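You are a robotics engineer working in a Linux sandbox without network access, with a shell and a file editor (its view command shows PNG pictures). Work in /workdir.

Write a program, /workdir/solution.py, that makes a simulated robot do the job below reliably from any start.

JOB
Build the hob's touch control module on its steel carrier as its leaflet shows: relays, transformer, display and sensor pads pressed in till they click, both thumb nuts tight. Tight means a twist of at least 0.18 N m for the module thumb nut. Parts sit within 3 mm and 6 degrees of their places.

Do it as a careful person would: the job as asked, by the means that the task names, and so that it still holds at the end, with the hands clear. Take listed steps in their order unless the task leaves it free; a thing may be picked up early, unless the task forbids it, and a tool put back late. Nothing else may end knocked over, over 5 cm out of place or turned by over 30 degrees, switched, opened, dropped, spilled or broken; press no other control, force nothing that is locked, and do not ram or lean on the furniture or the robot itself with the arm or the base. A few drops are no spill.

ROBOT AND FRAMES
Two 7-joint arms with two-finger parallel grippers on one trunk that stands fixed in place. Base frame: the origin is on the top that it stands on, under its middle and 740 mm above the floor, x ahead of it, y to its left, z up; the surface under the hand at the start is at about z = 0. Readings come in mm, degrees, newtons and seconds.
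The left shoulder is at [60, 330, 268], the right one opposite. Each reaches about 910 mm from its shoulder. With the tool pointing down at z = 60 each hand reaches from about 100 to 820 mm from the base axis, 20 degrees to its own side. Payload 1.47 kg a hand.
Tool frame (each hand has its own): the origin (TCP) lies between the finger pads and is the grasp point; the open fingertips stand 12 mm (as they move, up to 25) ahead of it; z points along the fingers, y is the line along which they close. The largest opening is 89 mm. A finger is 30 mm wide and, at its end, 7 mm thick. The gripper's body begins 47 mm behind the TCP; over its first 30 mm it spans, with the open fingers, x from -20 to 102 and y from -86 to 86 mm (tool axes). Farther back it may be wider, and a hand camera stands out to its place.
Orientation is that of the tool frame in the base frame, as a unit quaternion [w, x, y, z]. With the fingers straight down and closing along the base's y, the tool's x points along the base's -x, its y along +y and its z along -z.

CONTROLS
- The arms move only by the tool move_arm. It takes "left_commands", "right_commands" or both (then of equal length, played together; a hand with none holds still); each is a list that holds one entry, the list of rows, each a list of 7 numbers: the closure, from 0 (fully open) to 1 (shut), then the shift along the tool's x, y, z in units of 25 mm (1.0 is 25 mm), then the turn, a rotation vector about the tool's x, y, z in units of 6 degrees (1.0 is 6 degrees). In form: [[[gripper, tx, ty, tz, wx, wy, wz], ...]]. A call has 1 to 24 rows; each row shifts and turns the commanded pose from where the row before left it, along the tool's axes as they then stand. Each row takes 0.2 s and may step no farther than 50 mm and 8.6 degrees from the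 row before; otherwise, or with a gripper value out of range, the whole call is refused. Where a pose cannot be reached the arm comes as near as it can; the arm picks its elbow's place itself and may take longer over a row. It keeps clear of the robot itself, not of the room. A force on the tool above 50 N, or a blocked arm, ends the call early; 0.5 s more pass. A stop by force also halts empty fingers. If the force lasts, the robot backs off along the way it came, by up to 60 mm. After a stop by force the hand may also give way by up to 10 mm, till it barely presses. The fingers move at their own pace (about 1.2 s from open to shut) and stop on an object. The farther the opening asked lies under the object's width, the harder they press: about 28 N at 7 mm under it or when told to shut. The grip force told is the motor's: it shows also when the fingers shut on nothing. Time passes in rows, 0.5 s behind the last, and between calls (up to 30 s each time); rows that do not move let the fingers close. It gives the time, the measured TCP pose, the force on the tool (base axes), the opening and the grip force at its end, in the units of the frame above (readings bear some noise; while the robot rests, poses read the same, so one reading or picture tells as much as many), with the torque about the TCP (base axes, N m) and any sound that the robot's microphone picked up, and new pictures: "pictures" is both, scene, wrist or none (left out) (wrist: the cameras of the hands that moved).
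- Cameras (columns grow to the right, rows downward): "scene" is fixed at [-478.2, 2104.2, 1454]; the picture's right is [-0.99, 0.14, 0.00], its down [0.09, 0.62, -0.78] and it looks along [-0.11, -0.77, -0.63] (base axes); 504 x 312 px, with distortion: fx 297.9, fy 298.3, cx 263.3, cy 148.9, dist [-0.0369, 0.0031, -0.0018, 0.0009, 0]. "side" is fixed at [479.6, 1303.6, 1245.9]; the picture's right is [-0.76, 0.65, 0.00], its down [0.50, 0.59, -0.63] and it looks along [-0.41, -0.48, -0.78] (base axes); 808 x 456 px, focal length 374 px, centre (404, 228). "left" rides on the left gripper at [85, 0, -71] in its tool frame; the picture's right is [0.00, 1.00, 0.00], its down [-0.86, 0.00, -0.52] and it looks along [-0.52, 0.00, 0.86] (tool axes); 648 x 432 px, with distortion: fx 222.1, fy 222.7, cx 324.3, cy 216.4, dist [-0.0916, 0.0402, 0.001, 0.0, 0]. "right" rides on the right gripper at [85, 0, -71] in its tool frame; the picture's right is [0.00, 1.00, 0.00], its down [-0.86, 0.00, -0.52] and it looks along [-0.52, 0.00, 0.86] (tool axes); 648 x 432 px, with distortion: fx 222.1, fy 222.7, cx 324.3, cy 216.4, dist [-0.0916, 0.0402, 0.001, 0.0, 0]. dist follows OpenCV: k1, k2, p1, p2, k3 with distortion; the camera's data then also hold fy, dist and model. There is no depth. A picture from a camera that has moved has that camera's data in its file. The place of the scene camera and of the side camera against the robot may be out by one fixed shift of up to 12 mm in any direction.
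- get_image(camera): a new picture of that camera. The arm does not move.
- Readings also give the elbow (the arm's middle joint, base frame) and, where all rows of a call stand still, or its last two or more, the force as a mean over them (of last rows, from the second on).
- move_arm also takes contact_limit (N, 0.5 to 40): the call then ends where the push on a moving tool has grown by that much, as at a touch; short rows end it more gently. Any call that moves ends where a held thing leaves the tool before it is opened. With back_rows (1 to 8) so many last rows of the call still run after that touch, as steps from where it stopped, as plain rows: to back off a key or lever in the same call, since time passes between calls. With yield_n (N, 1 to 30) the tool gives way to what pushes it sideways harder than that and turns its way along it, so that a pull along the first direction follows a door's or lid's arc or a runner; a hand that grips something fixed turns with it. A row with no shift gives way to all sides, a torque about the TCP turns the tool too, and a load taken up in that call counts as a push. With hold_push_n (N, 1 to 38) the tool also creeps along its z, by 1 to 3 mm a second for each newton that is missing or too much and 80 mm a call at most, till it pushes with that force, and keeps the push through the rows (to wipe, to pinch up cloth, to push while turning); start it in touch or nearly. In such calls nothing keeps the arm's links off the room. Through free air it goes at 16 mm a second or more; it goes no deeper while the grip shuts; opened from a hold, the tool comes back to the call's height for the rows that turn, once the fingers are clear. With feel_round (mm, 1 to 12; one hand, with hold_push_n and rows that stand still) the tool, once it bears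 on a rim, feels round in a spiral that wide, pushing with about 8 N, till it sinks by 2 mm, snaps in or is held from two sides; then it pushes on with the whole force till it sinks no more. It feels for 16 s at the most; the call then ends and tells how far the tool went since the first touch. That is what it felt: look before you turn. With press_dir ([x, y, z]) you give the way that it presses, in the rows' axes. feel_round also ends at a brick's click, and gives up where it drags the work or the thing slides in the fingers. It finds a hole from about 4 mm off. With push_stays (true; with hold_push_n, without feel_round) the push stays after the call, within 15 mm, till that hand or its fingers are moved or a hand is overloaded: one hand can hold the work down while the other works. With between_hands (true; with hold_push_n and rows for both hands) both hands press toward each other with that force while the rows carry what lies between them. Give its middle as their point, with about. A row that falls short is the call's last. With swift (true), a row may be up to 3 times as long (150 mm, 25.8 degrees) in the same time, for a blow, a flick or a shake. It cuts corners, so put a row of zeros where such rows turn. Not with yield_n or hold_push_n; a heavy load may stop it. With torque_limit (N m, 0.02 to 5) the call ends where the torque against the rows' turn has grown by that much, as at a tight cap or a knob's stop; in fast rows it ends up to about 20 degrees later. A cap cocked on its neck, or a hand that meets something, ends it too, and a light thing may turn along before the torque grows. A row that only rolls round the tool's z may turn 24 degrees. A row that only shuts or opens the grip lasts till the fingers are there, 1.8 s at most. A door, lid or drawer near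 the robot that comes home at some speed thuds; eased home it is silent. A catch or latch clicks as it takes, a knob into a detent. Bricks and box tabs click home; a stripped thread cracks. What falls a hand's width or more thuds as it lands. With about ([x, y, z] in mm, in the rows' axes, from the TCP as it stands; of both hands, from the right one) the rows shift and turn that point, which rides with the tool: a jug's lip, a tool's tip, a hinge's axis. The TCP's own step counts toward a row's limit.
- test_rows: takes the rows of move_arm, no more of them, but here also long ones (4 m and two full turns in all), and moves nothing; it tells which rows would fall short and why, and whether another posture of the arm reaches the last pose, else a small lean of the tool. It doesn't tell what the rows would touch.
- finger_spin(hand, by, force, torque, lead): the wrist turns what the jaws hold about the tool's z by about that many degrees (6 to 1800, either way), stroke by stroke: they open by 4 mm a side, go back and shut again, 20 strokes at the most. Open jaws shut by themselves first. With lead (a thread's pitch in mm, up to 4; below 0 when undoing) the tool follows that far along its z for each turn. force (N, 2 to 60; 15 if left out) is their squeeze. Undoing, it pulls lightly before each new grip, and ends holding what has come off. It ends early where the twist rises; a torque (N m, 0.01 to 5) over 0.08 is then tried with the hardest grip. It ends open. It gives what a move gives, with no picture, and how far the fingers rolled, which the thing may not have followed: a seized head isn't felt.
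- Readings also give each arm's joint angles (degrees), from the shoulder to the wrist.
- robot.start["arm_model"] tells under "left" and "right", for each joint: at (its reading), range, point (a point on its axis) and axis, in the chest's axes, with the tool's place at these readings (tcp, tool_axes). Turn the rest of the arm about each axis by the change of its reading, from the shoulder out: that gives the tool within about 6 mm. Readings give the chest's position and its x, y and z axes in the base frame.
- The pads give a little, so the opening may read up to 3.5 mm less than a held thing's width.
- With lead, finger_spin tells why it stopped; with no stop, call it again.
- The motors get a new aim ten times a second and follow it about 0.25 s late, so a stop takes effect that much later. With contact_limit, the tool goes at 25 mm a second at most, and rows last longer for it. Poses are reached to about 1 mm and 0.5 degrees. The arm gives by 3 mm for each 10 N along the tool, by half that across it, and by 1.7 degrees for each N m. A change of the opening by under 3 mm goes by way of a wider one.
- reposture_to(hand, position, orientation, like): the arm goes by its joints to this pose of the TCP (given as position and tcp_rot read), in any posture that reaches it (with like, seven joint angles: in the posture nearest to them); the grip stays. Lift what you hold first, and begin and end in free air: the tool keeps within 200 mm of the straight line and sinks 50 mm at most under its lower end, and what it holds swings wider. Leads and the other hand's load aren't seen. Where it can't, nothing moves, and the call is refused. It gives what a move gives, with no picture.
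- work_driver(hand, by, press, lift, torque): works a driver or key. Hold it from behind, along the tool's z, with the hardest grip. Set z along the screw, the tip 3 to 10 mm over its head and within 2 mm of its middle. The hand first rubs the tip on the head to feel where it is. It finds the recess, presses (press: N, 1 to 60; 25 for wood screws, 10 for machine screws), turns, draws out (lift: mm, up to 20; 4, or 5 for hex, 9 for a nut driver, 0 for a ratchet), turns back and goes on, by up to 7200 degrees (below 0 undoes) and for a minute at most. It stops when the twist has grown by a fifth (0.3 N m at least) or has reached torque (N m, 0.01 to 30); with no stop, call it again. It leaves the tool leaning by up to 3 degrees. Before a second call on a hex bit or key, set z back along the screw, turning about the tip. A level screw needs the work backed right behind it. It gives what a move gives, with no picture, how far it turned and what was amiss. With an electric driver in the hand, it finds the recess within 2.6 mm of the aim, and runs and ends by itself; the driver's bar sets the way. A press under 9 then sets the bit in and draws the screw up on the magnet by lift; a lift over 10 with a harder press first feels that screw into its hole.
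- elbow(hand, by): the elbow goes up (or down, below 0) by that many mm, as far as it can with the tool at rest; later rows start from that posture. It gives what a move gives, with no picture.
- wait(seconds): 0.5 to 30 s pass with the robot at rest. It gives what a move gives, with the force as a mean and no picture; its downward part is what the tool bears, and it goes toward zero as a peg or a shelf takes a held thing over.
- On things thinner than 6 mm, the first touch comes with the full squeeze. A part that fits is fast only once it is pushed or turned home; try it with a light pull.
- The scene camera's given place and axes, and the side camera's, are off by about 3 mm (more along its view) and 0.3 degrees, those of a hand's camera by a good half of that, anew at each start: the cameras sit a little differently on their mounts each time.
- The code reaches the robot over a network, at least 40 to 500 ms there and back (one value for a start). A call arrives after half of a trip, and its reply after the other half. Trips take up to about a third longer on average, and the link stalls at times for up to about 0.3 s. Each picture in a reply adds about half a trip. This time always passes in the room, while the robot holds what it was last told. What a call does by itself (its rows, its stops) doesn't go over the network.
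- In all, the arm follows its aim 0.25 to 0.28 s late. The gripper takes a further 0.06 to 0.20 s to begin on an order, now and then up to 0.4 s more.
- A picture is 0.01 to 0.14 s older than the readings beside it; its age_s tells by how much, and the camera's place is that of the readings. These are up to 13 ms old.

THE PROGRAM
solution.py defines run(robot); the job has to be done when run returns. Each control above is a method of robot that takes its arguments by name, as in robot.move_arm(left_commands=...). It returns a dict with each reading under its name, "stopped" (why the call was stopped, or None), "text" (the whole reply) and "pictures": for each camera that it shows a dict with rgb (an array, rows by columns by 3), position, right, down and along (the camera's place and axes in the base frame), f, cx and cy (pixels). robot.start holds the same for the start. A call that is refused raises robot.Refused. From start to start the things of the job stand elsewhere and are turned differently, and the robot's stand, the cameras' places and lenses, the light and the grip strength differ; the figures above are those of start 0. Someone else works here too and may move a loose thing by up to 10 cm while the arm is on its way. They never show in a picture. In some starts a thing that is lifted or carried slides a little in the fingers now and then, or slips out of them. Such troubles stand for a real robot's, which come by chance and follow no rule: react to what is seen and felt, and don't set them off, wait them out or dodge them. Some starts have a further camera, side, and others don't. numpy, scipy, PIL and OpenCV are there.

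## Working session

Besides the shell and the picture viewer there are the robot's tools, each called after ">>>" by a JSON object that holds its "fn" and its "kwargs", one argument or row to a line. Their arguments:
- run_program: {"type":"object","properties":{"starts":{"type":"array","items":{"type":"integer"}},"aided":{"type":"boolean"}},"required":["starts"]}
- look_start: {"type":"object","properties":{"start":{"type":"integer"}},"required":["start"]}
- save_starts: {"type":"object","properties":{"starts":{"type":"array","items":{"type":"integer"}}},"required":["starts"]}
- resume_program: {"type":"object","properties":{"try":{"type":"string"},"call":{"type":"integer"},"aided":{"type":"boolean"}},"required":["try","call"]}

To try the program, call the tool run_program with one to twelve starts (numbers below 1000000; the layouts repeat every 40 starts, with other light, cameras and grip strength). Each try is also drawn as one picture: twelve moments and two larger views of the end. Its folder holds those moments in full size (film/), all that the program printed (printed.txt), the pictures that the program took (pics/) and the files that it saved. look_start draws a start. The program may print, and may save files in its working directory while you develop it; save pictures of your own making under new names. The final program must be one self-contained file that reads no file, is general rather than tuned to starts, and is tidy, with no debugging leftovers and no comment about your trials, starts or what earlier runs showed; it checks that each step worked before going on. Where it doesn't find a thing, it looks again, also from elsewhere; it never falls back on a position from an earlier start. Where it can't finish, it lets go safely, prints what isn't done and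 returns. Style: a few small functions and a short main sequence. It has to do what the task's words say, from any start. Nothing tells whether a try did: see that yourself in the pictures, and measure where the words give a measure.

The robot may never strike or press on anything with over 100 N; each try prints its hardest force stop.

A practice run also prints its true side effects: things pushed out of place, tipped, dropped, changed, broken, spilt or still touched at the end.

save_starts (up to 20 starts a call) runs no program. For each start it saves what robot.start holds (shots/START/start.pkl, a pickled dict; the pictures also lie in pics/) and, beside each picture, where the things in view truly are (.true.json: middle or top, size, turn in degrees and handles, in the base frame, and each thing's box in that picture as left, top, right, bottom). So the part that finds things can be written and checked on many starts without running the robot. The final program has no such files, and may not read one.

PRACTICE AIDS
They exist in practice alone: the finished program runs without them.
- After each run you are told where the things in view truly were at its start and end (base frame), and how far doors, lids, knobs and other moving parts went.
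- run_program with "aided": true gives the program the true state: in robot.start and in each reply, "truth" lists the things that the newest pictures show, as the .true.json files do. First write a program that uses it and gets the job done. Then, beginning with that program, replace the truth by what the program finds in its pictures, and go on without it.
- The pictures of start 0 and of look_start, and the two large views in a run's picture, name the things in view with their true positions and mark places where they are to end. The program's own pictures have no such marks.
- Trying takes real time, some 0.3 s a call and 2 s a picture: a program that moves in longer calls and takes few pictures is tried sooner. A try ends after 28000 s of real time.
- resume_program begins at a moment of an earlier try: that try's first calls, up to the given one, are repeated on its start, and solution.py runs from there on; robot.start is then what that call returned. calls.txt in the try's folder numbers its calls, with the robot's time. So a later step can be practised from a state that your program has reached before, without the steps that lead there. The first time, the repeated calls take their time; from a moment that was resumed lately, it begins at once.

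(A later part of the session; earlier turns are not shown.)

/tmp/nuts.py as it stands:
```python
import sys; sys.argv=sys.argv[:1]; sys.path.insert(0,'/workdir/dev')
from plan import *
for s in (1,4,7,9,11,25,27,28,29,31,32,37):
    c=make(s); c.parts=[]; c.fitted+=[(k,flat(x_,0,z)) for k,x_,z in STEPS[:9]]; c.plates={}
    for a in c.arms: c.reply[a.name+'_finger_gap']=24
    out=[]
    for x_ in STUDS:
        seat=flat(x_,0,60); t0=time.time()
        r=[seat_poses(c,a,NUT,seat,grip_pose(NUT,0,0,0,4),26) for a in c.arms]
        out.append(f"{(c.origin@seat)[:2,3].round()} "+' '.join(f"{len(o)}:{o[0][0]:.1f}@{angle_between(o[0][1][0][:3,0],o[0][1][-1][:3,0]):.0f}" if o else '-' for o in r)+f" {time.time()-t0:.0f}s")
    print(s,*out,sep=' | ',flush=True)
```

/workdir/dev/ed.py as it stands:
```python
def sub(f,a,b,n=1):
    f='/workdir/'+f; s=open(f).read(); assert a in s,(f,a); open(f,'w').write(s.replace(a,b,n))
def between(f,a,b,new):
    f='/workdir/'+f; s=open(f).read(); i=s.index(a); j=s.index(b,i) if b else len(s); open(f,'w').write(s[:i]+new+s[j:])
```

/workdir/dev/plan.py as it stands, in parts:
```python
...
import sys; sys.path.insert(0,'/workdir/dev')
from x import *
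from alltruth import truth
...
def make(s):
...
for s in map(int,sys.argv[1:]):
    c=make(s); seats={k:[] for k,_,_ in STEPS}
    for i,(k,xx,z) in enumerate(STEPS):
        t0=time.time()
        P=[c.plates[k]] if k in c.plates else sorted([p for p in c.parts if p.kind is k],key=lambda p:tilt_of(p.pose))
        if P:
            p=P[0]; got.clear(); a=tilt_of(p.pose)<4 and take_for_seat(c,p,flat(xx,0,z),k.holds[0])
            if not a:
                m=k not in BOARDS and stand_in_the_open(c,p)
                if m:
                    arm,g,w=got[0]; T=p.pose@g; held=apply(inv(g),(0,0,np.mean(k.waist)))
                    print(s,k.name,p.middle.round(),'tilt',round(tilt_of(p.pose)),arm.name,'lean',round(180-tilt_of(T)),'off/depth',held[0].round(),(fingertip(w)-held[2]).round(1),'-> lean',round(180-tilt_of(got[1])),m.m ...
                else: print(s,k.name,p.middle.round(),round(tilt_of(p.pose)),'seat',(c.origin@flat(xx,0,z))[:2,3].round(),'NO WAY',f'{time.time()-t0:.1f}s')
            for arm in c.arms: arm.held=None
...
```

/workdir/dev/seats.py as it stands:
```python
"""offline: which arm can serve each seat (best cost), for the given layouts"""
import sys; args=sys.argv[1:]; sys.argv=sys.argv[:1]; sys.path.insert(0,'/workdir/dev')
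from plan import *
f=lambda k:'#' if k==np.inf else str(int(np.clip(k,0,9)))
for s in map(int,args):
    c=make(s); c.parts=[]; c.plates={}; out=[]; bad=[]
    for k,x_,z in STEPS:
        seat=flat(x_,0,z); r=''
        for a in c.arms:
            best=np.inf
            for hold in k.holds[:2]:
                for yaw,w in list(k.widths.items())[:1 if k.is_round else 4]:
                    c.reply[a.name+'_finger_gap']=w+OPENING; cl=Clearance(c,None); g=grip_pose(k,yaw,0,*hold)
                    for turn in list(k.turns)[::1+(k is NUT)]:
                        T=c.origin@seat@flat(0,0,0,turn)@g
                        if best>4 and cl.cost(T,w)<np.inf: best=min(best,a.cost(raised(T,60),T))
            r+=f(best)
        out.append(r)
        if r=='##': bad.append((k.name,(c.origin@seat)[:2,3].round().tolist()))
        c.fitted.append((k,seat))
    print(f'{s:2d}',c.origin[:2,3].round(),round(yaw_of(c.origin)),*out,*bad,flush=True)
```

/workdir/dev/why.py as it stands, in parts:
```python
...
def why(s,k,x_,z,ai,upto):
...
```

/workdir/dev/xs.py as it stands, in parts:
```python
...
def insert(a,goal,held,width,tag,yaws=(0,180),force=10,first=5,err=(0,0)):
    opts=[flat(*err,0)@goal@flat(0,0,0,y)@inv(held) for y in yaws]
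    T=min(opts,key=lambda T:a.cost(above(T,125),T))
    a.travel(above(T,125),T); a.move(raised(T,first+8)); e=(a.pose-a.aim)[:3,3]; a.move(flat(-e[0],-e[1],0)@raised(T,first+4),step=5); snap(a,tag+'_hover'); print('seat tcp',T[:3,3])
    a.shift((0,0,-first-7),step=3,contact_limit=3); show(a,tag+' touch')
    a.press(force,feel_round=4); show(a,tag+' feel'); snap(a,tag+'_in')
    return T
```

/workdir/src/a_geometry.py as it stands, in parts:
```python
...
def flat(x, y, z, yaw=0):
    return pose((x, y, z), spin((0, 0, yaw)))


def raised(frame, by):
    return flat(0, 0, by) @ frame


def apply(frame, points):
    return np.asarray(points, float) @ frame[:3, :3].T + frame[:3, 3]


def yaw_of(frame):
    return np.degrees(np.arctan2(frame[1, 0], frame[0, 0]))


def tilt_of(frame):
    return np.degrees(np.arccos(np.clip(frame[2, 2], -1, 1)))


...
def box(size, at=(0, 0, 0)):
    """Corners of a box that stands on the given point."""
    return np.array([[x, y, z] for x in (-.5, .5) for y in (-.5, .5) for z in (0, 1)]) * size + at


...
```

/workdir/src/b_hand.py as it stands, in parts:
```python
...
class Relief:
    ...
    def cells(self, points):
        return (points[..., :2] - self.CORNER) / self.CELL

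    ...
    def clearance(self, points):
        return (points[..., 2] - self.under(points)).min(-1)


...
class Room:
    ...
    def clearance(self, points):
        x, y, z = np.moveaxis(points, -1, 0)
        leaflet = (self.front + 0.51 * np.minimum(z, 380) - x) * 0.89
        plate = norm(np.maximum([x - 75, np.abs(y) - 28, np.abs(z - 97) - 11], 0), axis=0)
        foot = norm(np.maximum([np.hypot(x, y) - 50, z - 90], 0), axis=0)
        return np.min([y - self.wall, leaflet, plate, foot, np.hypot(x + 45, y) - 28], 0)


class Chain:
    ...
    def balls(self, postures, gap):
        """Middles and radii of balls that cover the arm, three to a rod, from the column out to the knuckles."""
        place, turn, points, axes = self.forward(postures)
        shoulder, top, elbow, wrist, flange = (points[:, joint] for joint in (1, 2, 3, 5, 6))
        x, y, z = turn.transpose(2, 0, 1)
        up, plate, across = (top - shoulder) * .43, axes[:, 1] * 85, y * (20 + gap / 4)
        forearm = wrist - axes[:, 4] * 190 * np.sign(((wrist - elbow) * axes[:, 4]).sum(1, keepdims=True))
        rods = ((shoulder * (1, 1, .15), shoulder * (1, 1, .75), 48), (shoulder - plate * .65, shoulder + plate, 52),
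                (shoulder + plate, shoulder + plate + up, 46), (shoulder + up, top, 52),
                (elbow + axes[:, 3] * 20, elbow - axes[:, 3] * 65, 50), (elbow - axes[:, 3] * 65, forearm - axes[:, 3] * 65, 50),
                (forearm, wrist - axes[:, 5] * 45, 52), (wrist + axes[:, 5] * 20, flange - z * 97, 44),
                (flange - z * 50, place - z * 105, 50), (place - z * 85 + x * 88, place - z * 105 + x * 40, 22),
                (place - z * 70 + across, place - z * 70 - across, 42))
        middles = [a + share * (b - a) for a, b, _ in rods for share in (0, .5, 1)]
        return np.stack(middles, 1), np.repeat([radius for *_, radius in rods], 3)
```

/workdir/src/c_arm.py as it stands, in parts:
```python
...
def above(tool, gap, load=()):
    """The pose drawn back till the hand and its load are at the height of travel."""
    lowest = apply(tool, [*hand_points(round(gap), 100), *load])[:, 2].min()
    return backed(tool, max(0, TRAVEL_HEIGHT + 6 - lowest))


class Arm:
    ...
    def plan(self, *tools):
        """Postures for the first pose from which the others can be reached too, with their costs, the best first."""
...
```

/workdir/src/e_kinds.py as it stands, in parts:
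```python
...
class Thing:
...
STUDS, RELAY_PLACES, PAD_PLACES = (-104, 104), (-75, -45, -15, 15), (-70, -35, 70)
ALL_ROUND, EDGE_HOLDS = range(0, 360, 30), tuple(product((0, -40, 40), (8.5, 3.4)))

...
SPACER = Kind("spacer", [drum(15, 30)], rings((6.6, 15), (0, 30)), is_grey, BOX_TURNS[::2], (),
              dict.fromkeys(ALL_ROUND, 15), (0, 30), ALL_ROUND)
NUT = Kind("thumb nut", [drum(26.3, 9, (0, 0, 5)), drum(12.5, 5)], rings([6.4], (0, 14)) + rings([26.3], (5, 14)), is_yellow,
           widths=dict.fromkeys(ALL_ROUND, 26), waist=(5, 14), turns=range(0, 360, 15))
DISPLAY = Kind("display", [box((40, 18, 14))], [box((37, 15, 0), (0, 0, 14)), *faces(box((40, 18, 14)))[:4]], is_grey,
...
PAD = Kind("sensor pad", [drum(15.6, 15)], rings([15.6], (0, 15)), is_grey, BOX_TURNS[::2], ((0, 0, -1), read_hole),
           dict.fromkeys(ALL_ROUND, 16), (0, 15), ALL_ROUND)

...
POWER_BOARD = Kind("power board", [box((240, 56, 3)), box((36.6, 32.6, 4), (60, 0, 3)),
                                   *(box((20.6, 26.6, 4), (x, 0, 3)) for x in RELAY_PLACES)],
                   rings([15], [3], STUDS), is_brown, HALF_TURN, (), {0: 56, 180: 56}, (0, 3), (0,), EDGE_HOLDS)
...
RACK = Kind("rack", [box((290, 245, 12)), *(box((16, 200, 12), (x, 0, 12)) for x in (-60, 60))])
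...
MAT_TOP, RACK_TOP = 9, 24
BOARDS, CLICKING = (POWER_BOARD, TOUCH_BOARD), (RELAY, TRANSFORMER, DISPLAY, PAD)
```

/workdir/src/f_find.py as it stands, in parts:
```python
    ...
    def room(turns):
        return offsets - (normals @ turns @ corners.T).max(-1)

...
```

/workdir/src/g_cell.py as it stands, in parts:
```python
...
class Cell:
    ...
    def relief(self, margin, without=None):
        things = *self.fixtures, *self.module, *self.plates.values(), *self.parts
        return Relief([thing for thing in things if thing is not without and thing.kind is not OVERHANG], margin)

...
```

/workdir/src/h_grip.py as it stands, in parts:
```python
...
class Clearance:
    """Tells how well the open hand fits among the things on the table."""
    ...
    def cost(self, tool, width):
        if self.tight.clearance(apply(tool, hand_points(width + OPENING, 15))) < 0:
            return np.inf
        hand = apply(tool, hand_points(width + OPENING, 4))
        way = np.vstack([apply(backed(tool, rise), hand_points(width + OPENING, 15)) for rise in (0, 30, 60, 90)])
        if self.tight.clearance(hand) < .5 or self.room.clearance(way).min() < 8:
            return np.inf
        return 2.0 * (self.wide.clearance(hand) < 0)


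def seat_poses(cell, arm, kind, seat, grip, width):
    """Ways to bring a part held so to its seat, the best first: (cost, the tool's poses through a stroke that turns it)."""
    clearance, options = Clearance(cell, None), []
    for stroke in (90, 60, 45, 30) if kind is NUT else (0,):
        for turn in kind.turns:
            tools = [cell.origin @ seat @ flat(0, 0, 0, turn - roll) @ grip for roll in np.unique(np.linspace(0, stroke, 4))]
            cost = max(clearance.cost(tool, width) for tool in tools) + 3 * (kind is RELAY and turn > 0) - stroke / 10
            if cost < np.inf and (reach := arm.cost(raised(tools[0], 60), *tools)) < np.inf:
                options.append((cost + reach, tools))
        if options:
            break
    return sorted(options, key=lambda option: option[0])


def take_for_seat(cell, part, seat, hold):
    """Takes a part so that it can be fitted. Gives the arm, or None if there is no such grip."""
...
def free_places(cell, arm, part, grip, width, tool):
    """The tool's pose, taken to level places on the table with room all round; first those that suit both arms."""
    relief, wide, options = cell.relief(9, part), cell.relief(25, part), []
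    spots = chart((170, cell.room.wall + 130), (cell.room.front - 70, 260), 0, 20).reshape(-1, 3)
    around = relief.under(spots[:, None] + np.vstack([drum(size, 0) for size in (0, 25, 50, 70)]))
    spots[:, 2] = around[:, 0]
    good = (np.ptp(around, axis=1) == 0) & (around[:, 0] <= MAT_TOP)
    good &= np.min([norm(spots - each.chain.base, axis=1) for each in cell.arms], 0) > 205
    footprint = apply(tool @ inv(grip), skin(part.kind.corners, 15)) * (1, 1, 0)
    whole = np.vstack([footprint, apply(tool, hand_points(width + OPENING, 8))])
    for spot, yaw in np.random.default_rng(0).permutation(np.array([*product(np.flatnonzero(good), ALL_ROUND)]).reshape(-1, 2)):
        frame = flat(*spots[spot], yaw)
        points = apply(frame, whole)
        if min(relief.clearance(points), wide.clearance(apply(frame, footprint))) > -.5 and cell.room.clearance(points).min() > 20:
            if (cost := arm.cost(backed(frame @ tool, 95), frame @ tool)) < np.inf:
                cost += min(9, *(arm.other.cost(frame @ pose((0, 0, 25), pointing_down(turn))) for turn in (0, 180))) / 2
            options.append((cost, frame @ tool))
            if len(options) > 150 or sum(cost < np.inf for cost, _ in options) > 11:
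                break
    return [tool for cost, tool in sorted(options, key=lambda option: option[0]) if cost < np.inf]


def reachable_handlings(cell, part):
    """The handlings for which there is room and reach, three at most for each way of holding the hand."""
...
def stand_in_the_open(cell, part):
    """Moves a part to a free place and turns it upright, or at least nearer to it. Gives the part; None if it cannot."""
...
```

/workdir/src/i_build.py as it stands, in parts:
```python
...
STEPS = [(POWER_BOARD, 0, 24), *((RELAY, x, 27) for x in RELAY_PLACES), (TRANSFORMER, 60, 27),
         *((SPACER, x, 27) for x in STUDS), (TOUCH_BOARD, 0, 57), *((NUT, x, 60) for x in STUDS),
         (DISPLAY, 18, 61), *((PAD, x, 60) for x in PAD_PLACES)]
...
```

>>> {"fn": "run_program", "kwargs": {
  "starts": [29],
  "aided": true
}}

```text
start 29: the program ran to its end; ended at 73 s after 60 calls; force stops 0; side effects: none; picture: runs/041_start29/film.png
truly, at the start (base frame, mm): module carrier middle [153.0, 201.0, 37.0], turned 6.0 degrees; brown power board middle [306.0, 492.0, 28.0], turned -101.0 degrees; green touch board middle [414.0, 471.0, 29.0], turned -101.0 degrees; white spacer middle [255.0, 52.0, 15.0], turned 121.0 degrees; white spacer middle [422.0, -237.0, 24.0], turned 32.0 degrees; blue relay middle [491.0, -66.0, 10.0], turned -51.0 degrees; blue relay middle [473.0, -265.0, 8.0], turned -159.0 degrees; blue relay middle [414.0, 34.0, 10.0], turned 48.0 degrees; blue relay middle [336.0, 151.0, 10.0], turned -133.0 degrees; small transformer middle [286.0, -371.0, 12.0], turned 115.0 degrees; digit display middle [370.0, -125.0, 16.0], turned -173.0 degrees; sensor pad middle [497.0, 156.0, 8.0], turned 73.0 degrees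; sensor pad middle [402.0, -193.0, 17.0], turned 45.0 degrees; sensor pad middle [184.0, 28.0, 8.0], turned 55.0 degrees; kit board with a blue mat middle [334.0, -160.0, 11.0], turned -90.0 degrees; leaflet middle [625.0, -267.0, 133.0], turned -90.0 degrees
truly, at the end (base frame, mm): module carrier middle [153.0, 201.0, 37.0], turned 6.0 degrees; brown power board middle [306.0, 492.0, 28.0], turned -101.0 degrees; green touch board middle [414.0, 471.0, 29.0], turned -101.0 degrees; white spacer middle [255.0, 52.0, 15.0], turned 121.0 degrees; white spacer middle [422.0, -237.0, 24.0], turned 32.0 degrees; blue relay middle [491.0, -66.0, 10.0], turned -51.0 degrees; blue relay middle [473.0, -265.0, 8.0], turned -159.0 degrees; blue relay middle [414.0, 34.0, 10.0], turned 48.0 degrees; blue relay middle [336.0, 151.0, 10.0], turned -133.0 degrees; small transformer middle [286.0, -371.0, 12.0], turned 115.0 degrees; digit display middle [370.0, -125.0, 16.0], turned -173.0 degrees; sensor pad middle [497.0, 156.0, 8.0], turned 73.0 degrees; sensor pad middle [402.0, -193.0, 17.0], turned 45.0 degrees; sensor pad middle [184.0, 28.0, 8.0], turned 55.0 degrees; module thumb nut middle [124.0, 79.0, 7.0], turned -14.0 degrees; module thumb nut middle [107.0, -99.0, 7.0], turned 15.0 degrees
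 78.2 204.7 109.8] 0.2 [ 38.4 -13. ] [-0.8  0.   0.4] None
50 110 26 6 True -79.9 [ 61.3  15.7  31.  120.7 -11.3  46.2 -86.7] 
    right hand would fall short: row 14, 15, 17, 20, 23 (row 14: the arm would meet the robot's body; short by 3.0 mm and 0.0 degrees; no clear posture reaches the last pose from here)
     185 [ 50.  184.5 110.2] 0.2 [49.2  5.9] [ 0.3 -0.7 -0.8] None
     193 [ 50.6 192.6 109.8] 0.2 [49.7 -1.7] [0.  0.  0.7] None
     199 [ 50.6 198.  109.6] 0.2 [50.2 -7.7] [ 0.6 -0.1 -0.5] None
     205 [ 50.8 199.4 109.9] 0.2 [50.  -8.9] [ 0.5 -0.3  0.6] None
78 110 33 20 True -93.8 [  82.7   13.6    5.4  120.7   -1.8   45.8 -110.7] 
    right hand would fall short: row 14, 15, 17, 20, 23 (row 14: the arm would meet the robot's body; short by 3.0 mm and 0.0 degrees; no clear posture reaches the last pose from here)
     185 [ 78.2 184.5 110.2] 0.0 [37.4  4.9] [-0.2  0.2 -0.1] None
     193 [ 78.2 192.8 110.3] 0.0 [36.4 -2.9] [ 0.1 -1.1  0. ] None
     199 [ 77.3 198.8 110.4] 0.0 [35.3 -9.3] [0.6 0.9 0.4] None
     205 [ 78.2 199.2 110.4] 0.0 [35.8 -9.3] [-0.8 -0.3  0.2] None
78 110 33 -10 True -93.8 [ 80.   13.8   8.3 120.6  -2.8  45.8 -79.9] 
    right hand would fall short: row 17, 23 (row 17: the arm would meet the robot's body; short by 3.0 mm and 0.0 degrees; no clear posture reaches the last pose from here; it does with the tool turned by [25.0, 17.0, 0.0] degrees about the base axes)
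     185 [ 78.3 184.4 109.6] 0.0 [39.9  5.8] [ 0.3  0.3 -0.3] None
     193 [ 78.2 193.1 109.6] 0.0 [39.7 -2.7] [1.4 0.5 0. ] None
     199 [ 78.2 198.7 109.8] 0.0 [39.2 -7.9] [-0.4 -0.2 -0.9] None
     205 [ 77.  204.7 109.9] 0.0 [ 38.5 -14. ] [-0.1  0.2 -0.1] None
     211 [ 77.1 204.6 109.9] 0.0 [ 38.5 -13.2] [ 0.7  0.3 -0.7] None
108 110 33 6 True -108.4 [  80.5   14.     4.   120.2   -1.3   46.  -100.7] 
    right hand would fall short: row 17, 20, 23 (row 17: the arm would meet the robot's body; short by 3.0 mm and 0.0 degrees; no clear posture reaches the last pose from here; it does with the tool turned by [19.0, 23.0, 0.0] degrees about the base axes)
     185 [108.7 185.1 109.9] 0.0 [53.5 11.5] [ 0.8 -1.   0.6] None
     193 [108.  193.4 109.5] 0.0 [52.5  3.7] [-0.7  0.3 -0.8] None
     199 [108.1 199.1 109.5] 0.0 [52.2 -1.5] [ 0.3 -1.   0.3] None
     205 [108.2 205.2 109.5] 0.0 [52.1 -6.6] [ 1.  -0.2  0.1] None
     211 [108.2 209.6 109.4] 0.1 [ 51.8 -10.6] [-0.1 -0.8  0.7] None
     217 [108.3 209.6 109.6] 0.0 [ 51.8 -10.9] [ 0.5 -0.1  0.7] None
```

```bash
cd /workdir; head -18 runs/041_start29/printed.txt | cut -c1-200
```

```text
78 110 33 6 True -93.7 [ 81.3  13.9   6.8 120.4  -2.3  46.1 -96.6] 
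    right hand would fall short: row 14, 15, 17, 20, 23 (row 14: the arm would meet the robot's body; short by 3.0 mm and 0.0 degrees; no clear posture reaches the last pose from here)
     185 [ 79.2 184.8 110.6] 0.2 [39.   3.9] [-0.2  0.8  0.5] None
     193 [ 78.5 193.1 110.6] 0.2 [37.7 -4.3] [ 0.  -0.1 -0.5] None
     199 [ 78.5 198.2 110.1] 0.3 [37.7 -9. ] [0.  0.5 0.7] None
     205 [ 78.6 199.8 110. ] 0.2 [ 37.7 -10.9] [-0.4 -0.5  0.1] None
78 110 22 6 True -93.7 [ 80.4  13.6   7.8 120.8  -2.7  45.5 -96.1] 
    right hand would fall short: row 15, 17, 20, 23 (row 15: the arm would meet the robot's body; short by 3.0 mm and 0.0 degrees; no clear posture reaches the last pose from here)
     185 [ 77.9 185.1 109.2] 0.3 [39.4  6.9] [-0.3  0.2  0.2] None
     193 [ 78.  193.1 109.9] 0.2 [39.1 -1.5] [ 0.2 -1.  -0.9] None
     199 [ 77.9 198.8 109.6] 0.2 [38.2 -6.5] [0.1 0.3 0.8] None
     205 [ 78.1 204.7 109.9] 0.2 [ 38.4 -13. ] [-1.   0.9 -0.4] None
     211 [ 78.2 204.7 109.8] 0.2 [ 38.4 -13. ] [-0.8  0.   0.4] None
50 110 26 6 True -79.9 [ 61.3  15.7  31.  120.7 -11.3  46.2 -86.7] 
    right hand would fall short: row 14, 15, 17, 20, 23 (row 14: the arm would meet the robot's body; short by 3.0 mm and 0.0 degrees; no clear posture reaches the last pose from here)
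     185 [ 50.  184.5 110.2] 0.2 [49.2  5.9] [ 0.3 -0.7 -0.8] None
     193 [ 50.6 192.6 109.8] 0.2 [49.7 -1.7] [0.  0.  0.7] None
     199 [ 50.6 198.  109.6] 0.2 [50.2 -7.7] [ 0.6 -0.1 -0.5] None
```

```bash
cd /workdir/dev; python - <<'E'
from ed import *
sub('src/b_hand.py','place - z * 70 - across, 42))','place - z * 70 - across, 34))')
sub('src/h_grip.py','''        if self.tight.clearance(hand) < .5 or self.room.clearance(way).min() < 8:
            return np.inf
        return 2.0 * (self.wide.clearance(hand) < 0)''','''        if self.tight.clearance(hand) < .5 or (room := self.room.clearance(way).min()) < 4:
            return np.inf
        return 2 * (self.wide.clearance(hand) < 0) + max(0, 12 - room)''')
E
(python seats.py 4 9 29 11 > /tmp/s0.txt & python seats.py 31 32 27 28 25 > /tmp/s1.txt; wait); cat /tmp/s0.txt /tmp/s1.txt | sort -n; python /tmp/nuts.py
```

```text
 4 [ 179. -165.] -90 3# 33 34 38 1# 2# 33 3# 1# 32 3# 2# 33 14 3#
 9 [155. 200.] -180 #2 #1 #1 #1 #1 #5 31 #4 #1 31 #3 #1 61 #1 ## ('sensor pad', [85.0, 200.0])
11 [ 97. 152.] 18 #2 #3 #2 #2 #1 #1 75 #1 #1 45 #1 #1 92 #1 #1
25 [222. 179.] 169 72 31 31 31 #1 #1 21 #2 41 11 #2 61 21 31 #1
27 [214.  76.] -174 33 22 22 22 32 32 22 55 22 11 33 21 21 21 21
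28 [225.  93.] -165 32 22 22 32 32 32 21 44 22 21 32 21 21 21 31
29 [153. 201.] 6 #2 #4 #3 #1 #1 #1 #3 41 #1 #3 41 #1 #3 #2 81
31 [138. 105.] -93 42 #3 #2 42 43 44 #3 44 42 #2 33 31 #3 73 44
32 [221.  30.] -1 33 43 23 33 22 22 55 22 22 33 11 11 22 11 11
1 | [143. 199.] - 9:-5.6@90 4s | [347. 235.] 15:-5.0@90 14:-5.2@90 3s
4 | [179. -61.] 11:-5.3@90 11:-4.8@90 3s | [ 179. -269.] 4:-2.7@90 - 3s
7 | [177. 234.] - 9:-5.1@90 4s | [173.  26.] 23:-5.1@90 22:-4.9@90 4s
9 | [259. 200.] 21:-2.9@90 22:-5.6@90 4s | [ 51. 200.] - 5:-2.9@90 4s
11 | [ -2. 120.] 12:-1.6@90 7:-1.0@90 2s | [196. 184.] - 21:-5.8@90 6s
25 | [324. 159.] 23:-5.2@90 21:-5.2@90 4s | [120. 199.] - 8:-4.2@90 4s
27 | [317.  87.] 23:-5.2@90 22:-6.0@90 3s | [111.  65.] 4:-2.3@90 4:-3.4@90 1s
28 | [325. 120.] 23:-5.2@90 21:-5.5@90 3s | [125.  66.] 15:-2.9@90 15:-3.6@90 3s
29 | [ 50. 190.] - 7:-4.5@90 4s | [256. 212.] 22:-2.7@90 20:-5.5@90 4s
31 | [143. 209.] - 6:-4.8@90 3s | [133.   1.] 2:4.6@60 2:4.7@60 1s
32 | [117.  32.] 4:1.2@60 4:1.0@60 2s | [325.  28.] 22:-5.3@90 22:-5.7@90 4s
37 | [171. 246.] - 8:-4.0@90 4s | [217.  44.] 15:-5.1@90 15:-5.5@90 3s
```

```bash
cd /workdir/dev; cat > /tmp/w2.py <<'E'
import sys; sys.path.insert(0,'/workdir/dev')
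from why import *
for dz in (0,20,40,60):
    why(9,PAD,70,60+dz,1,14)
E
python /tmp/w2.py
```

```text
9 sensor pad [ 85. 200.] right 2
     yaw 0 room 94 (ball 18) body 5 (mine 32 theirs 1 5) rest -95 P [ 50.  28.  41. 112. -24.  49. 104.]
     yaw 180 room 27 (ball 6) body 5 (mine 30 theirs 1 5) rest -95 P [-147.  -41. -117.  110.  -44.   57.  -64.]
9 sensor pad [ 85. 200.] right 10
     yaw -30 room 109 (ball 21) body 7 (mine 25 theirs 4 7) rest -95 P [ 32.  39.  65. 110. -41.  59. 145.]
     yaw -90 room 90 (ball 27) body 7 (mine 25 theirs 4 7) rest -95 P [  44.   28.   48.  111.  -27.   52. -165.]
9 sensor pad [ 85. 200.] right 10
     yaw -120 room 51 (ball 18) body 7 (mine 25 theirs 4 7) rest -95 P [  73.   18.   16.  111.   -6.   51. -148.]
     yaw -90 room 30 (ball 6) body 7 (mine 25 theirs 4 7) rest -95 P [-144.  -31. -121.  110.  -32.   57. -161.]
9 sensor pad [ 85. 200.] right 12
     yaw -90 room 103 (ball 21) body 8 (mine 26 theirs 4 8) rest -95 P [  32.   32.   65.  108.  -33.   61. -160.]
     yaw -120 room 93 (ball 27) body 7 (mine 26 theirs 4 7) rest -95 P [  26.   43.   75.  107.  -45.   68. -123.]
```

```bash
cd /workdir/dev; python - <<'E'
from ed import *
sub('src/h_grip.py','''            if cost < np.inf and (reach := arm.cost(raised(tools[0], 60), *tools)) < np.inf:''','''            if cost < np.inf and (reach := arm.cost(above(tools[0], width, load), *tools)) < np.inf:''')
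sub('src/h_grip.py','''    clearance, options = Clearance(cell, None), []
''','''    clearance, load, options = Clearance(cell, None), apply(inv(grip), kind.corners), []
''')
sub('dev/seats.py','a.cost(raised(T,60),T)','a.cost(above(T,w,apply(inv(g),k.corners)),T)')
sub('dev/plan.py','''    c=make(s); seats={k:[] for k,_,_ in STEPS}
''','''    c=make(s); first,second=(c.plates[b].pose for b in BOARDS); c.plates[RACK]=Thing(RACK,flat(*(first+second)[:2,3]/2,0,yaw_of(first)))
''')
sub('dev/plan.py','''a=tilt_of(p.pose)<4 and take_for_seat(c,p,flat(xx,0,z),k.holds[0])''','''a=tilt_of(p.pose)<4 and any(take_for_seat(c,p,flat(xx,0,z),h) for h in k.holds)''')
sub('dev/plan.py','m=k not in BOARDS and stand_in_the_open(c,p)','m=stand_in_the_open(c,p)')
sub('dev/plan.py','''round(tilt_of(m.pose)),f'{time.time()-t0:.1f}s')
                else''','''round(tilt_of(m.pose)),f'{time.time()-t0:.1f}s',
                          'then',(k in BOARDS) and (round(yaw_of(m.pose)),[bool(take_for_seat(c,m,flat(xx,0,z),h)) for h in k.holds]),flush=True)
                else''')
sub('dev/plan.py','''        t0=time.time()
''','''        t0=time.time()
        if os.environ.get('BOARDS') and k not in BOARDS: c.fitted.append((k,flat(xx,0,z))); continue
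''')
sub('dev/plan.py','from x import *','import os\nfrom x import *')
E
(python seats.py 9 29 31 4 > /tmp/s0.txt &  BOARDS=1 python plan.py 7 9 11 29 37 1 21 25 31 > /tmp/s1.txt; wait); cat /tmp/s0.txt /tmp/s1.txt
```

```text
 9 [155. 200.] -180 #2 #1 #1 #1 #1 #4 31 #4 #1 31 #3 #1 61 #1 ## ('sensor pad', [85.0, 200.0])
29 [153. 201.] 6 #2 #4 #3 #1 #1 #1 #3 41 #1 #2 41 #1 #3 #2 81
31 [138. 105.] -93 42 #3 #2 42 42 44 #3 44 42 #3 33 31 #3 72 44
 4 [ 179. -165.] -90 2# 33 34 18 1# 3# 33 3# 1# 32 3# 1# 33 34 2#
7 power board [208. 433.  28.] 0 seat [175. 130.] NO WAY 3.1s
9 power board [287. 441.  28.] tilt 0 left lean 0 off/depth -0.0 3.4 -> lean 0 [ 410. -253.   12.] tilt 0 3.6s then (-120, [False, True, False, True, False, True])
9 touch board [396. 459.  29.] tilt 0 left lean 0 off/depth -0.0 3.4 -> lean 0 [ 410. -253.   14.] tilt 0 3.9s then (-120, [False, True, False, True, False, True])
11 power board [229. 430.  28.] tilt 0 left lean 0 off/depth -40.0 3.4 -> lean 0 [310.  96.   4.] tilt 0 4.7s then (60, [False, True, False, True, False, True])
11 touch board [338. 412.  29.] tilt 0 left lean 0 off/depth -0.0 3.4 -> lean 0 [290.  96.   5.] tilt 0 4.0s then (60, [False, True, False, True, False, True])
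29 power board [306. 492.  28.] tilt 0 left lean 0 off/depth -0.0 3.4 -> lean 0 [ 290. -253.   12.] tilt 0 3.5s then (-30, [False, True, False, True, False, True])
29 touch board [414. 471.  29.] tilt 0 left lean 0 off/depth -0.0 3.4 -> lean 0 [ 290. -253.   14.] tilt 0 3.5s then (150, [False, True, False, False, False, False])
```

```bash
cd /workdir/dev; python - <<'E'
from ed import *
sub('src/b_hand.py','place - z * 70 - across, 34))','place - z * 70 - across, 32))')
sub('src/e_kinds.py','ALL_ROUND, EDGE_HOLDS = range(0, 360, 30), tuple(product((0, -40, 40), (8.5, 3.4)))','ALL_ROUND, ANY_TURN, EDGE_HOLDS = range(0, 360, 30), range(0, 360, 15), tuple(product((0, -40, 40), (8.5, 3.4)))')
sub('src/e_kinds.py','(0, 30), ALL_ROUND)','(0, 30), ANY_TURN)')
sub('src/e_kinds.py','(0, 15), ALL_ROUND)','(0, 15), ANY_TURN)')
sub('src/e_kinds.py','turns=range(0, 360, 15))','turns=ANY_TURN)')
sub('src/h_grip.py','(around[:, 0] <= MAT_TOP)','(around[:, 0] <= MAT_TOP * (part.kind not in BOARDS))')
E
cat > /tmp/b7.py <<'E'
import sys; sys.argv=sys.argv[:1]; sys.path.insert(0,'/workdir/dev')
from plan import *
ims=[]
for s in (7,9,11,29):
    c=make(s); first,second=(c.plates[b].pose for b in BOARDS); c.plates[RACK]=Thing(RACK,flat(*(first+second)[:2,3]/2,0,yaw_of(first)))
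    b=c.plates[POWER_BOARD]; H=list(reachable_handlings(c,b))
    print(s,c.room,len(c.parts),[(round(h[0],1),h[1].name,h[2][0,3].round()) for h in H][:8])
    im=np.clip(c.relief(0).heights*4+(c.relief(0).heights>0)*60,0,255).astype(np.uint8); im=cv2.cvtColor(im,cv2.COLOR_GRAY2BGR)
    for h in H[:1]:
        P=free_places(c,h[1],b,h[2],h[3],h[4]); print('   places',len(P))
        for i,T in enumerate(P[:4]):
            q=c.relief(0).cells(apply(T@inv(h[2]),box((240,56,0)))); cv2.polylines(im,[cv2.convexHull(q[:,::-1].astype(np.int32).copy())],True,(0,255,0) if i==0 else (0,0,255),2)
    ims.append(im[80:520,150:1100][::-1,::-1])
cv2.imwrite('/workdir/pics/a.png',cv2.resize(np.vstack([np.hstack(ims[:2]),np.hstack(ims[2:])]),None,fx=.7,fy=.7))
E
(python seats.py 9 > /tmp/s0.txt & python /tmp/b7.py; wait); cat /tmp/s0.txt
```

```text
7 Room(wall=np.float64(-492.0), front=np.float64(426.0)) 13 []
9 Room(wall=np.float64(-483.0), front=np.float64(531.0)) 12 [(np.float64(2.0), 'left', np.float64(-0.0)), (np.float64(1.8), 'left', np.float64(0.0)), (np.float64(3.3), 'left', np.float64(-20.0)), (np.float64(3.4), 'left', np.float64(20.0)), (np.float64(3.2), 'left', np.float64(20.0)), (np.float64(3.2), 'left', np.float64(-20.0)), (np.float64(4.7), 'left', np.float64(-40.0)), (np.float64(4.8), 'left', np.float64(40.0))]
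   places 2
11 Room(wall=np.float64(-534.0), front=np.float64(477.0)) 10 [(np.float64(6.1), 'left', np.float64(-40.0)), (np.float64(6.2), 'left', np.float64(-40.0)), (np.float64(6.2), 'left', np.float64(-60.0))]
   places 12
29 Room(wall=np.float64(-483.0), front=np.float64(531.0)) 11 [(np.float64(1.7), 'left', np.float64(-0.0)), (np.float64(1.8), 'left', np.float64(0.0)), (np.float64(2.9), 'left', np.float64(-20.0)), (np.float64(3.2), 'left', np.float64(20.0)), (np.float64(3.1), 'left', np.float64(20.0)), (np.float64(3.1), 'left', np.float64(-20.0)), (np.float64(4.1), 'left', np.float64(-40.0)), (np.float64(4.6), 'left', np.float64(40.0))]
   places 0
 9 [155. 200.] -180 #2 #1 #1 #1 #1 #4 31 #4 #1 31 #3 #1 51 #1 #4
```

View /workdir/pics/a.png

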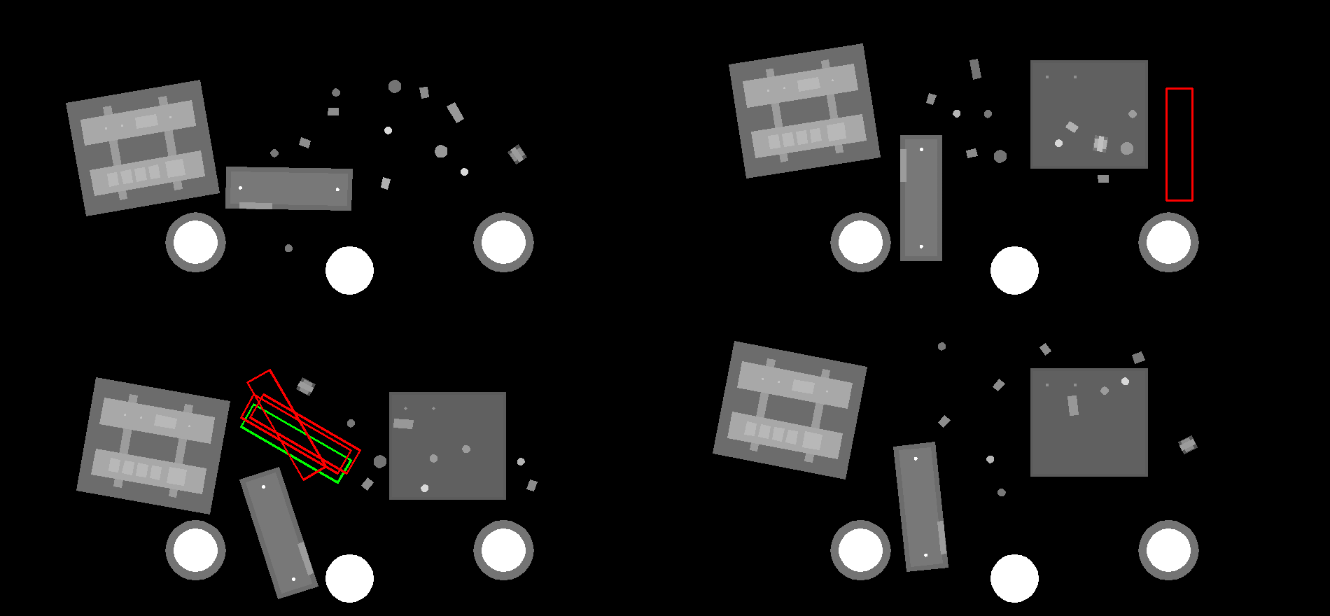

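```bash
cd /workdir; cat src/f_find.py
```

```text
# ---------------------------------------------------------------- finding things in pictures

def chart(low, high, z, cell):
    """A level grid of points."""
    x, y = np.meshgrid(np.arange(low[0], high[0], cell), np.arange(low[1], high[1], cell), indexing="ij")
    return np.stack([x, y, np.full(x.shape, float(z))], -1)


def patches(mask):
    """The connected patches of a mask, the largest first."""
    labels = cv2.connectedComponents(mask.astype(np.uint8))[1]
    return [labels == label for label in np.argsort(-np.bincount(labels.ravel())[1:]) + 1]


def votes(views, masks, usable, points):
    """For each point, how many views show it within their mask, and how many show it at all."""
    return (sum(view.pick(mask & free, points) > .5 for view, mask, free in zip(views, masks, usable)),
            sum(view.pick(free, points) > .5 for view, free in zip(views, usable)))


def measure_room(views):
    points = chart((0, -900), (700, 400), 0, 3)
    wood = opened(votes(views, [view.where(is_wood) for view in views], [view.clear for view in views], points)[0], 5)
    return Room(np.percentile(np.where(wood, points[..., 1], 0).min(1)[wood.any(1)], 25),
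                np.percentile(np.where(wood, points[..., 0], 0).max(0)[wood.any(0)], 60))


def facing(thing, eye):
    """How squarely the thing's marked face looks at the eye."""
    return thing.pose[:3, :3] @ thing.kind.mark[0] @ (eye - thing.middle) / norm(eye - thing.middle)


def marked(views, thing):
    """How plainly the mark shows where it would be on the thing, from 0 to 1; None where no view can tell."""
    views = [view for view in views if thing.kind.mark and facing(thing, view.eye) > .45
             and view.shows(apply(thing.pose, [thing.kind.middle]))[0]]
    if not views:
        return None
    view = max(views, key=lambda view: facing(thing, view.eye) ** 2 / norm(view.eye - thing.middle))
    return np.clip(thing.kind.mark[1](lambda points: view.pick(view.tones, apply(thing.pose, [points]))[0]), 0, 1)


def belief(views, thing):
    reading = marked(views, thing)
    return .4 if reading is None else reading


def find_plate(views, kind, level, low, high):
    """A big flat thing that stands on that level, by the colour of its first solid; None if there is none."""
    (length, width, _), top = np.ptp(kind.solids[0], axis=0), kind.solids[0][:, 2].max()
    points, pattern = chart(low, high, level + top, 3), chart((-180, -180), (181, 181), 0, 3)
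    coloured, seen = votes(views, [view.where(kind.colour) for view in views], [view.clear for view in views], points)
    share, options = (coloured / np.maximum(seen, 1)).astype(np.float32), []
    for yaw in range(0, 180, 3):
        outside = (np.abs(apply(flat(0, 0, 0, -yaw), pattern)[..., :2]) - (length / 2, width / 2)).max(-1)
        inner, border = outside < 0, (outside > 0) & (outside < 12)
        match = cv2.filter2D(share, -1, inner / inner.sum() - .5 * border / border.sum(), borderType=cv2.BORDER_CONSTANT)
        options.append((match.max(), flat(*points.reshape(-1, 3)[match.argmax(), :2], level, yaw)))
    fits = []
    for match, frame in sorted(options, key=lambda option: -option[0])[:5]:
        near = sorted(views, key=lambda view: norm(view.eye - frame[:3, 3]) / (view.shows(frame[None, :3, 3])[0] + .1))[:4]
        for twin in kind.twins * int(match > .2):
            place, share = fit(near, Thing(kind, frame).turned(twin).pose, kind.outlines, (4, 4, 0, 0, 0, 2), (6, 4, 2.5, 1.5))
            fits += [(share + belief(near, Thing(kind, place)) / 4, Thing(kind, place))] * int(share > .15)
    return max(fits, key=lambda result: result[0], default=(0, None))[1]


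def tangents(view, mask, usable, middle, reach=34):
    """Planes from the camera that touch the mask's patch at that point, as rows of outward normal and offset."""
    sight, pixel = (middle - view.eye) / norm(middle - view.eye), view.project(middle)
    ways = drum(2, 0) @ Rotation.align_vectors(sight, UP)[0].as_matrix().T
    window = usable & view.covered(pose(middle), [reach * ways], 1)
    rims = cv2.findContours((mask & window).astype(np.uint8), cv2.RETR_EXTERNAL, cv2.CHAIN_APPROX_NONE)[0]
    rims = [rim[:, 0] for rim in rims if cv2.pointPolygonTest(rim, pixel.tolist(), True) > -4]
    if not rims:
        return np.zeros((0, 4))
    rim = np.vstack(rims)
    rays = view.rays(rim)
    slopes = rays @ ways.T / (rays @ sight)[:, None]
    normals = ways - slopes.max(0)[:, None] * sight
    normals /= norm(normals, axis=1, keepdims=True)
    columns, rows = rim[slopes.argmax(0)].T
    return np.c_[normals, normals @ view.eye][cv2.erode(window.astype(np.uint8), np.ones((5, 5)))[rows, columns] > 0]


def between_planes(kind, planes):
    """Guesses at how the part may lie so that it touches the planes: (mean miss, thing, whether it lies flat)."""
    normals, offsets, corners = planes[:, :3], planes[:, 3], kind.corners - kind.middle

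    def room(turns):
        return offsets - (normals @ turns @ corners.T).max(-1)

    def misses(values):
        return np.r_[room(spin(values[3:]) @ turn) - normals @ values[:3], values[3:] / 10]

    def guess(place, turn, lies_flat):
        miss = np.sqrt(np.log1p((room(turn) - normals @ place) ** 2).mean())
        return miss, Thing(kind, pose(place, turn) @ pose(-kind.middle)), lies_flat

    for lying in ((0, 0), (45, 0), (90, 0), (135, 0), (180, 0), (0, 90)):
        turns = spin(np.outer(np.arange(144) * 5, UP)) @ spin((*lying, 0))
        heights = np.repeat((0, MAT_TOP), 72) - (corners @ turns[0, 2]).min()
        left = room(turns) - np.outer(heights, normals[:, 2])
        places = left @ np.linalg.pinv(normals[:, :2]).T
        best = np.abs(left - places @ normals[:, :2].T).sum(1).argmin()
        place, turn = np.r_[places[best], heights[best]], turns[best]
        if sum(lying) % 90 == 0:
            yield guess(place, turn, True)
        values = least_squares(misses, np.r_[place, 0, 0, 0], loss="cauchy", x_scale=(1, 1, 1, 4, 4, 4), max_nfev=20).x
        yield guess(values[:3], spin(values[3:]) @ turn, False)


def identify(views, usable, cells):
    """Guesses at what stands on these points, and how; the best first."""
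    middle, guesses = cells.mean(0), []
    near = sorted(zip(views, usable), key=lambda pair: norm(pair[0].eye - middle))
    near = [(view, free) for view, free in near if view.pick(free, cells[None]).mean() > .7][:5]
    blue, yellow = (np.mean([view.pick(view.where(test), cells[None]) for view, _ in near] or 0)
                    for test in (is_blue, is_yellow))
    for kind in [RELAY] if blue > .3 else [NUT] if yellow > .8 else [NUT, TRANSFORMER] if yellow > .1 else [PAD, SPACER, DISPLAY]:
        planes = [tangents(view, view.foreground & view.where(kind.colour) | view.black & (kind in (TRANSFORMER, DISPLAY)),
                           free, middle) for view, free in near]
        if sum(len(some) > 8 for some in planes) >= 2:
            guesses += between_planes(kind, np.vstack(planes))
    return sorted(guesses, key=lambda guess: guess[0])


def find_parts(views, room, low, high, others, share):
    """For each small thing within the bounds, a list of guesses. It must show in that share of the views."""
    points, found = chart(low, high, MAT_TOP + 2.5, 1.5), []
    usable = [view.clear & (room.clearance(view.ground) > 3) & (view.ground[..., 0] > -55) for view in views]

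    def explain(thing):
        for view, free in zip(views, usable):
            free &= ~view.covered(thing.pose, thing.solids, 2)

    def unexplained():
        taken, seen = votes(views, [view.foreground for view in views], usable, points)
        return [points[patch] for patch in patches(opened((taken >= 2) & (taken >= share * seen), 3))]

    for thing in others:
        explain(thing)
    for _ in range(2):
        for cells in unexplained():
            guesses = identify(views, usable, cells) if 30 < len(cells) < 1500 else []
            if guesses and guesses[0][0] < 1.4:
                found.append(guesses)
                explain(guesses[0][1])
    return found + [[(0, Thing(Kind("something", [np.vstack([cells * (1, 1, 0), cells + (0, 0, 14)])]), pose()), False)]
                    for cells in unexplained() if len(cells) > 20]


def sharpen(views, guesses, neighbours):
    """Fits the guesses to the edges. Gives the best one, its share of fitting outline, and its lead over other ways of lying."""
    options = []
    for miss, thing, lies_flat in guesses:
        if miss < guesses[0][0] + .7:
            kind, slack = thing.kind, (1.5, 1.5, .6, 0, 0, 5) if lies_flat else (1.5, 1.5, 1.5, 6, 6, 6)
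            thing = max((thing.turned(twin) for twin in kind.twins), key=lambda twin: belief(views, twin))
            frame, share = fit(views, thing.pose @ pose(kind.middle), [solid - kind.middle for solid in kind.outlines],
                               slack, (4, 3, 2, 1.5, 1.5), blockers=neighbours)
            thing = max((Thing(kind, frame @ pose(-kind.middle)).turned(twin) for twin in kind.twins),
                        key=lambda twin: belief(views, twin))
            options.append((share + .08 * lies_flat + .12 * belief(views, thing), share, thing))
    score, share, best = max(options, key=lambda option: option[0])
    rivals = [other for other, _, thing in options
              if thing.kind is not best.kind or abs(abs(thing.pose[2, 2]) - abs(best.pose[2, 2])) > .2]
    return best, share, score - max(rivals, default=0)
```

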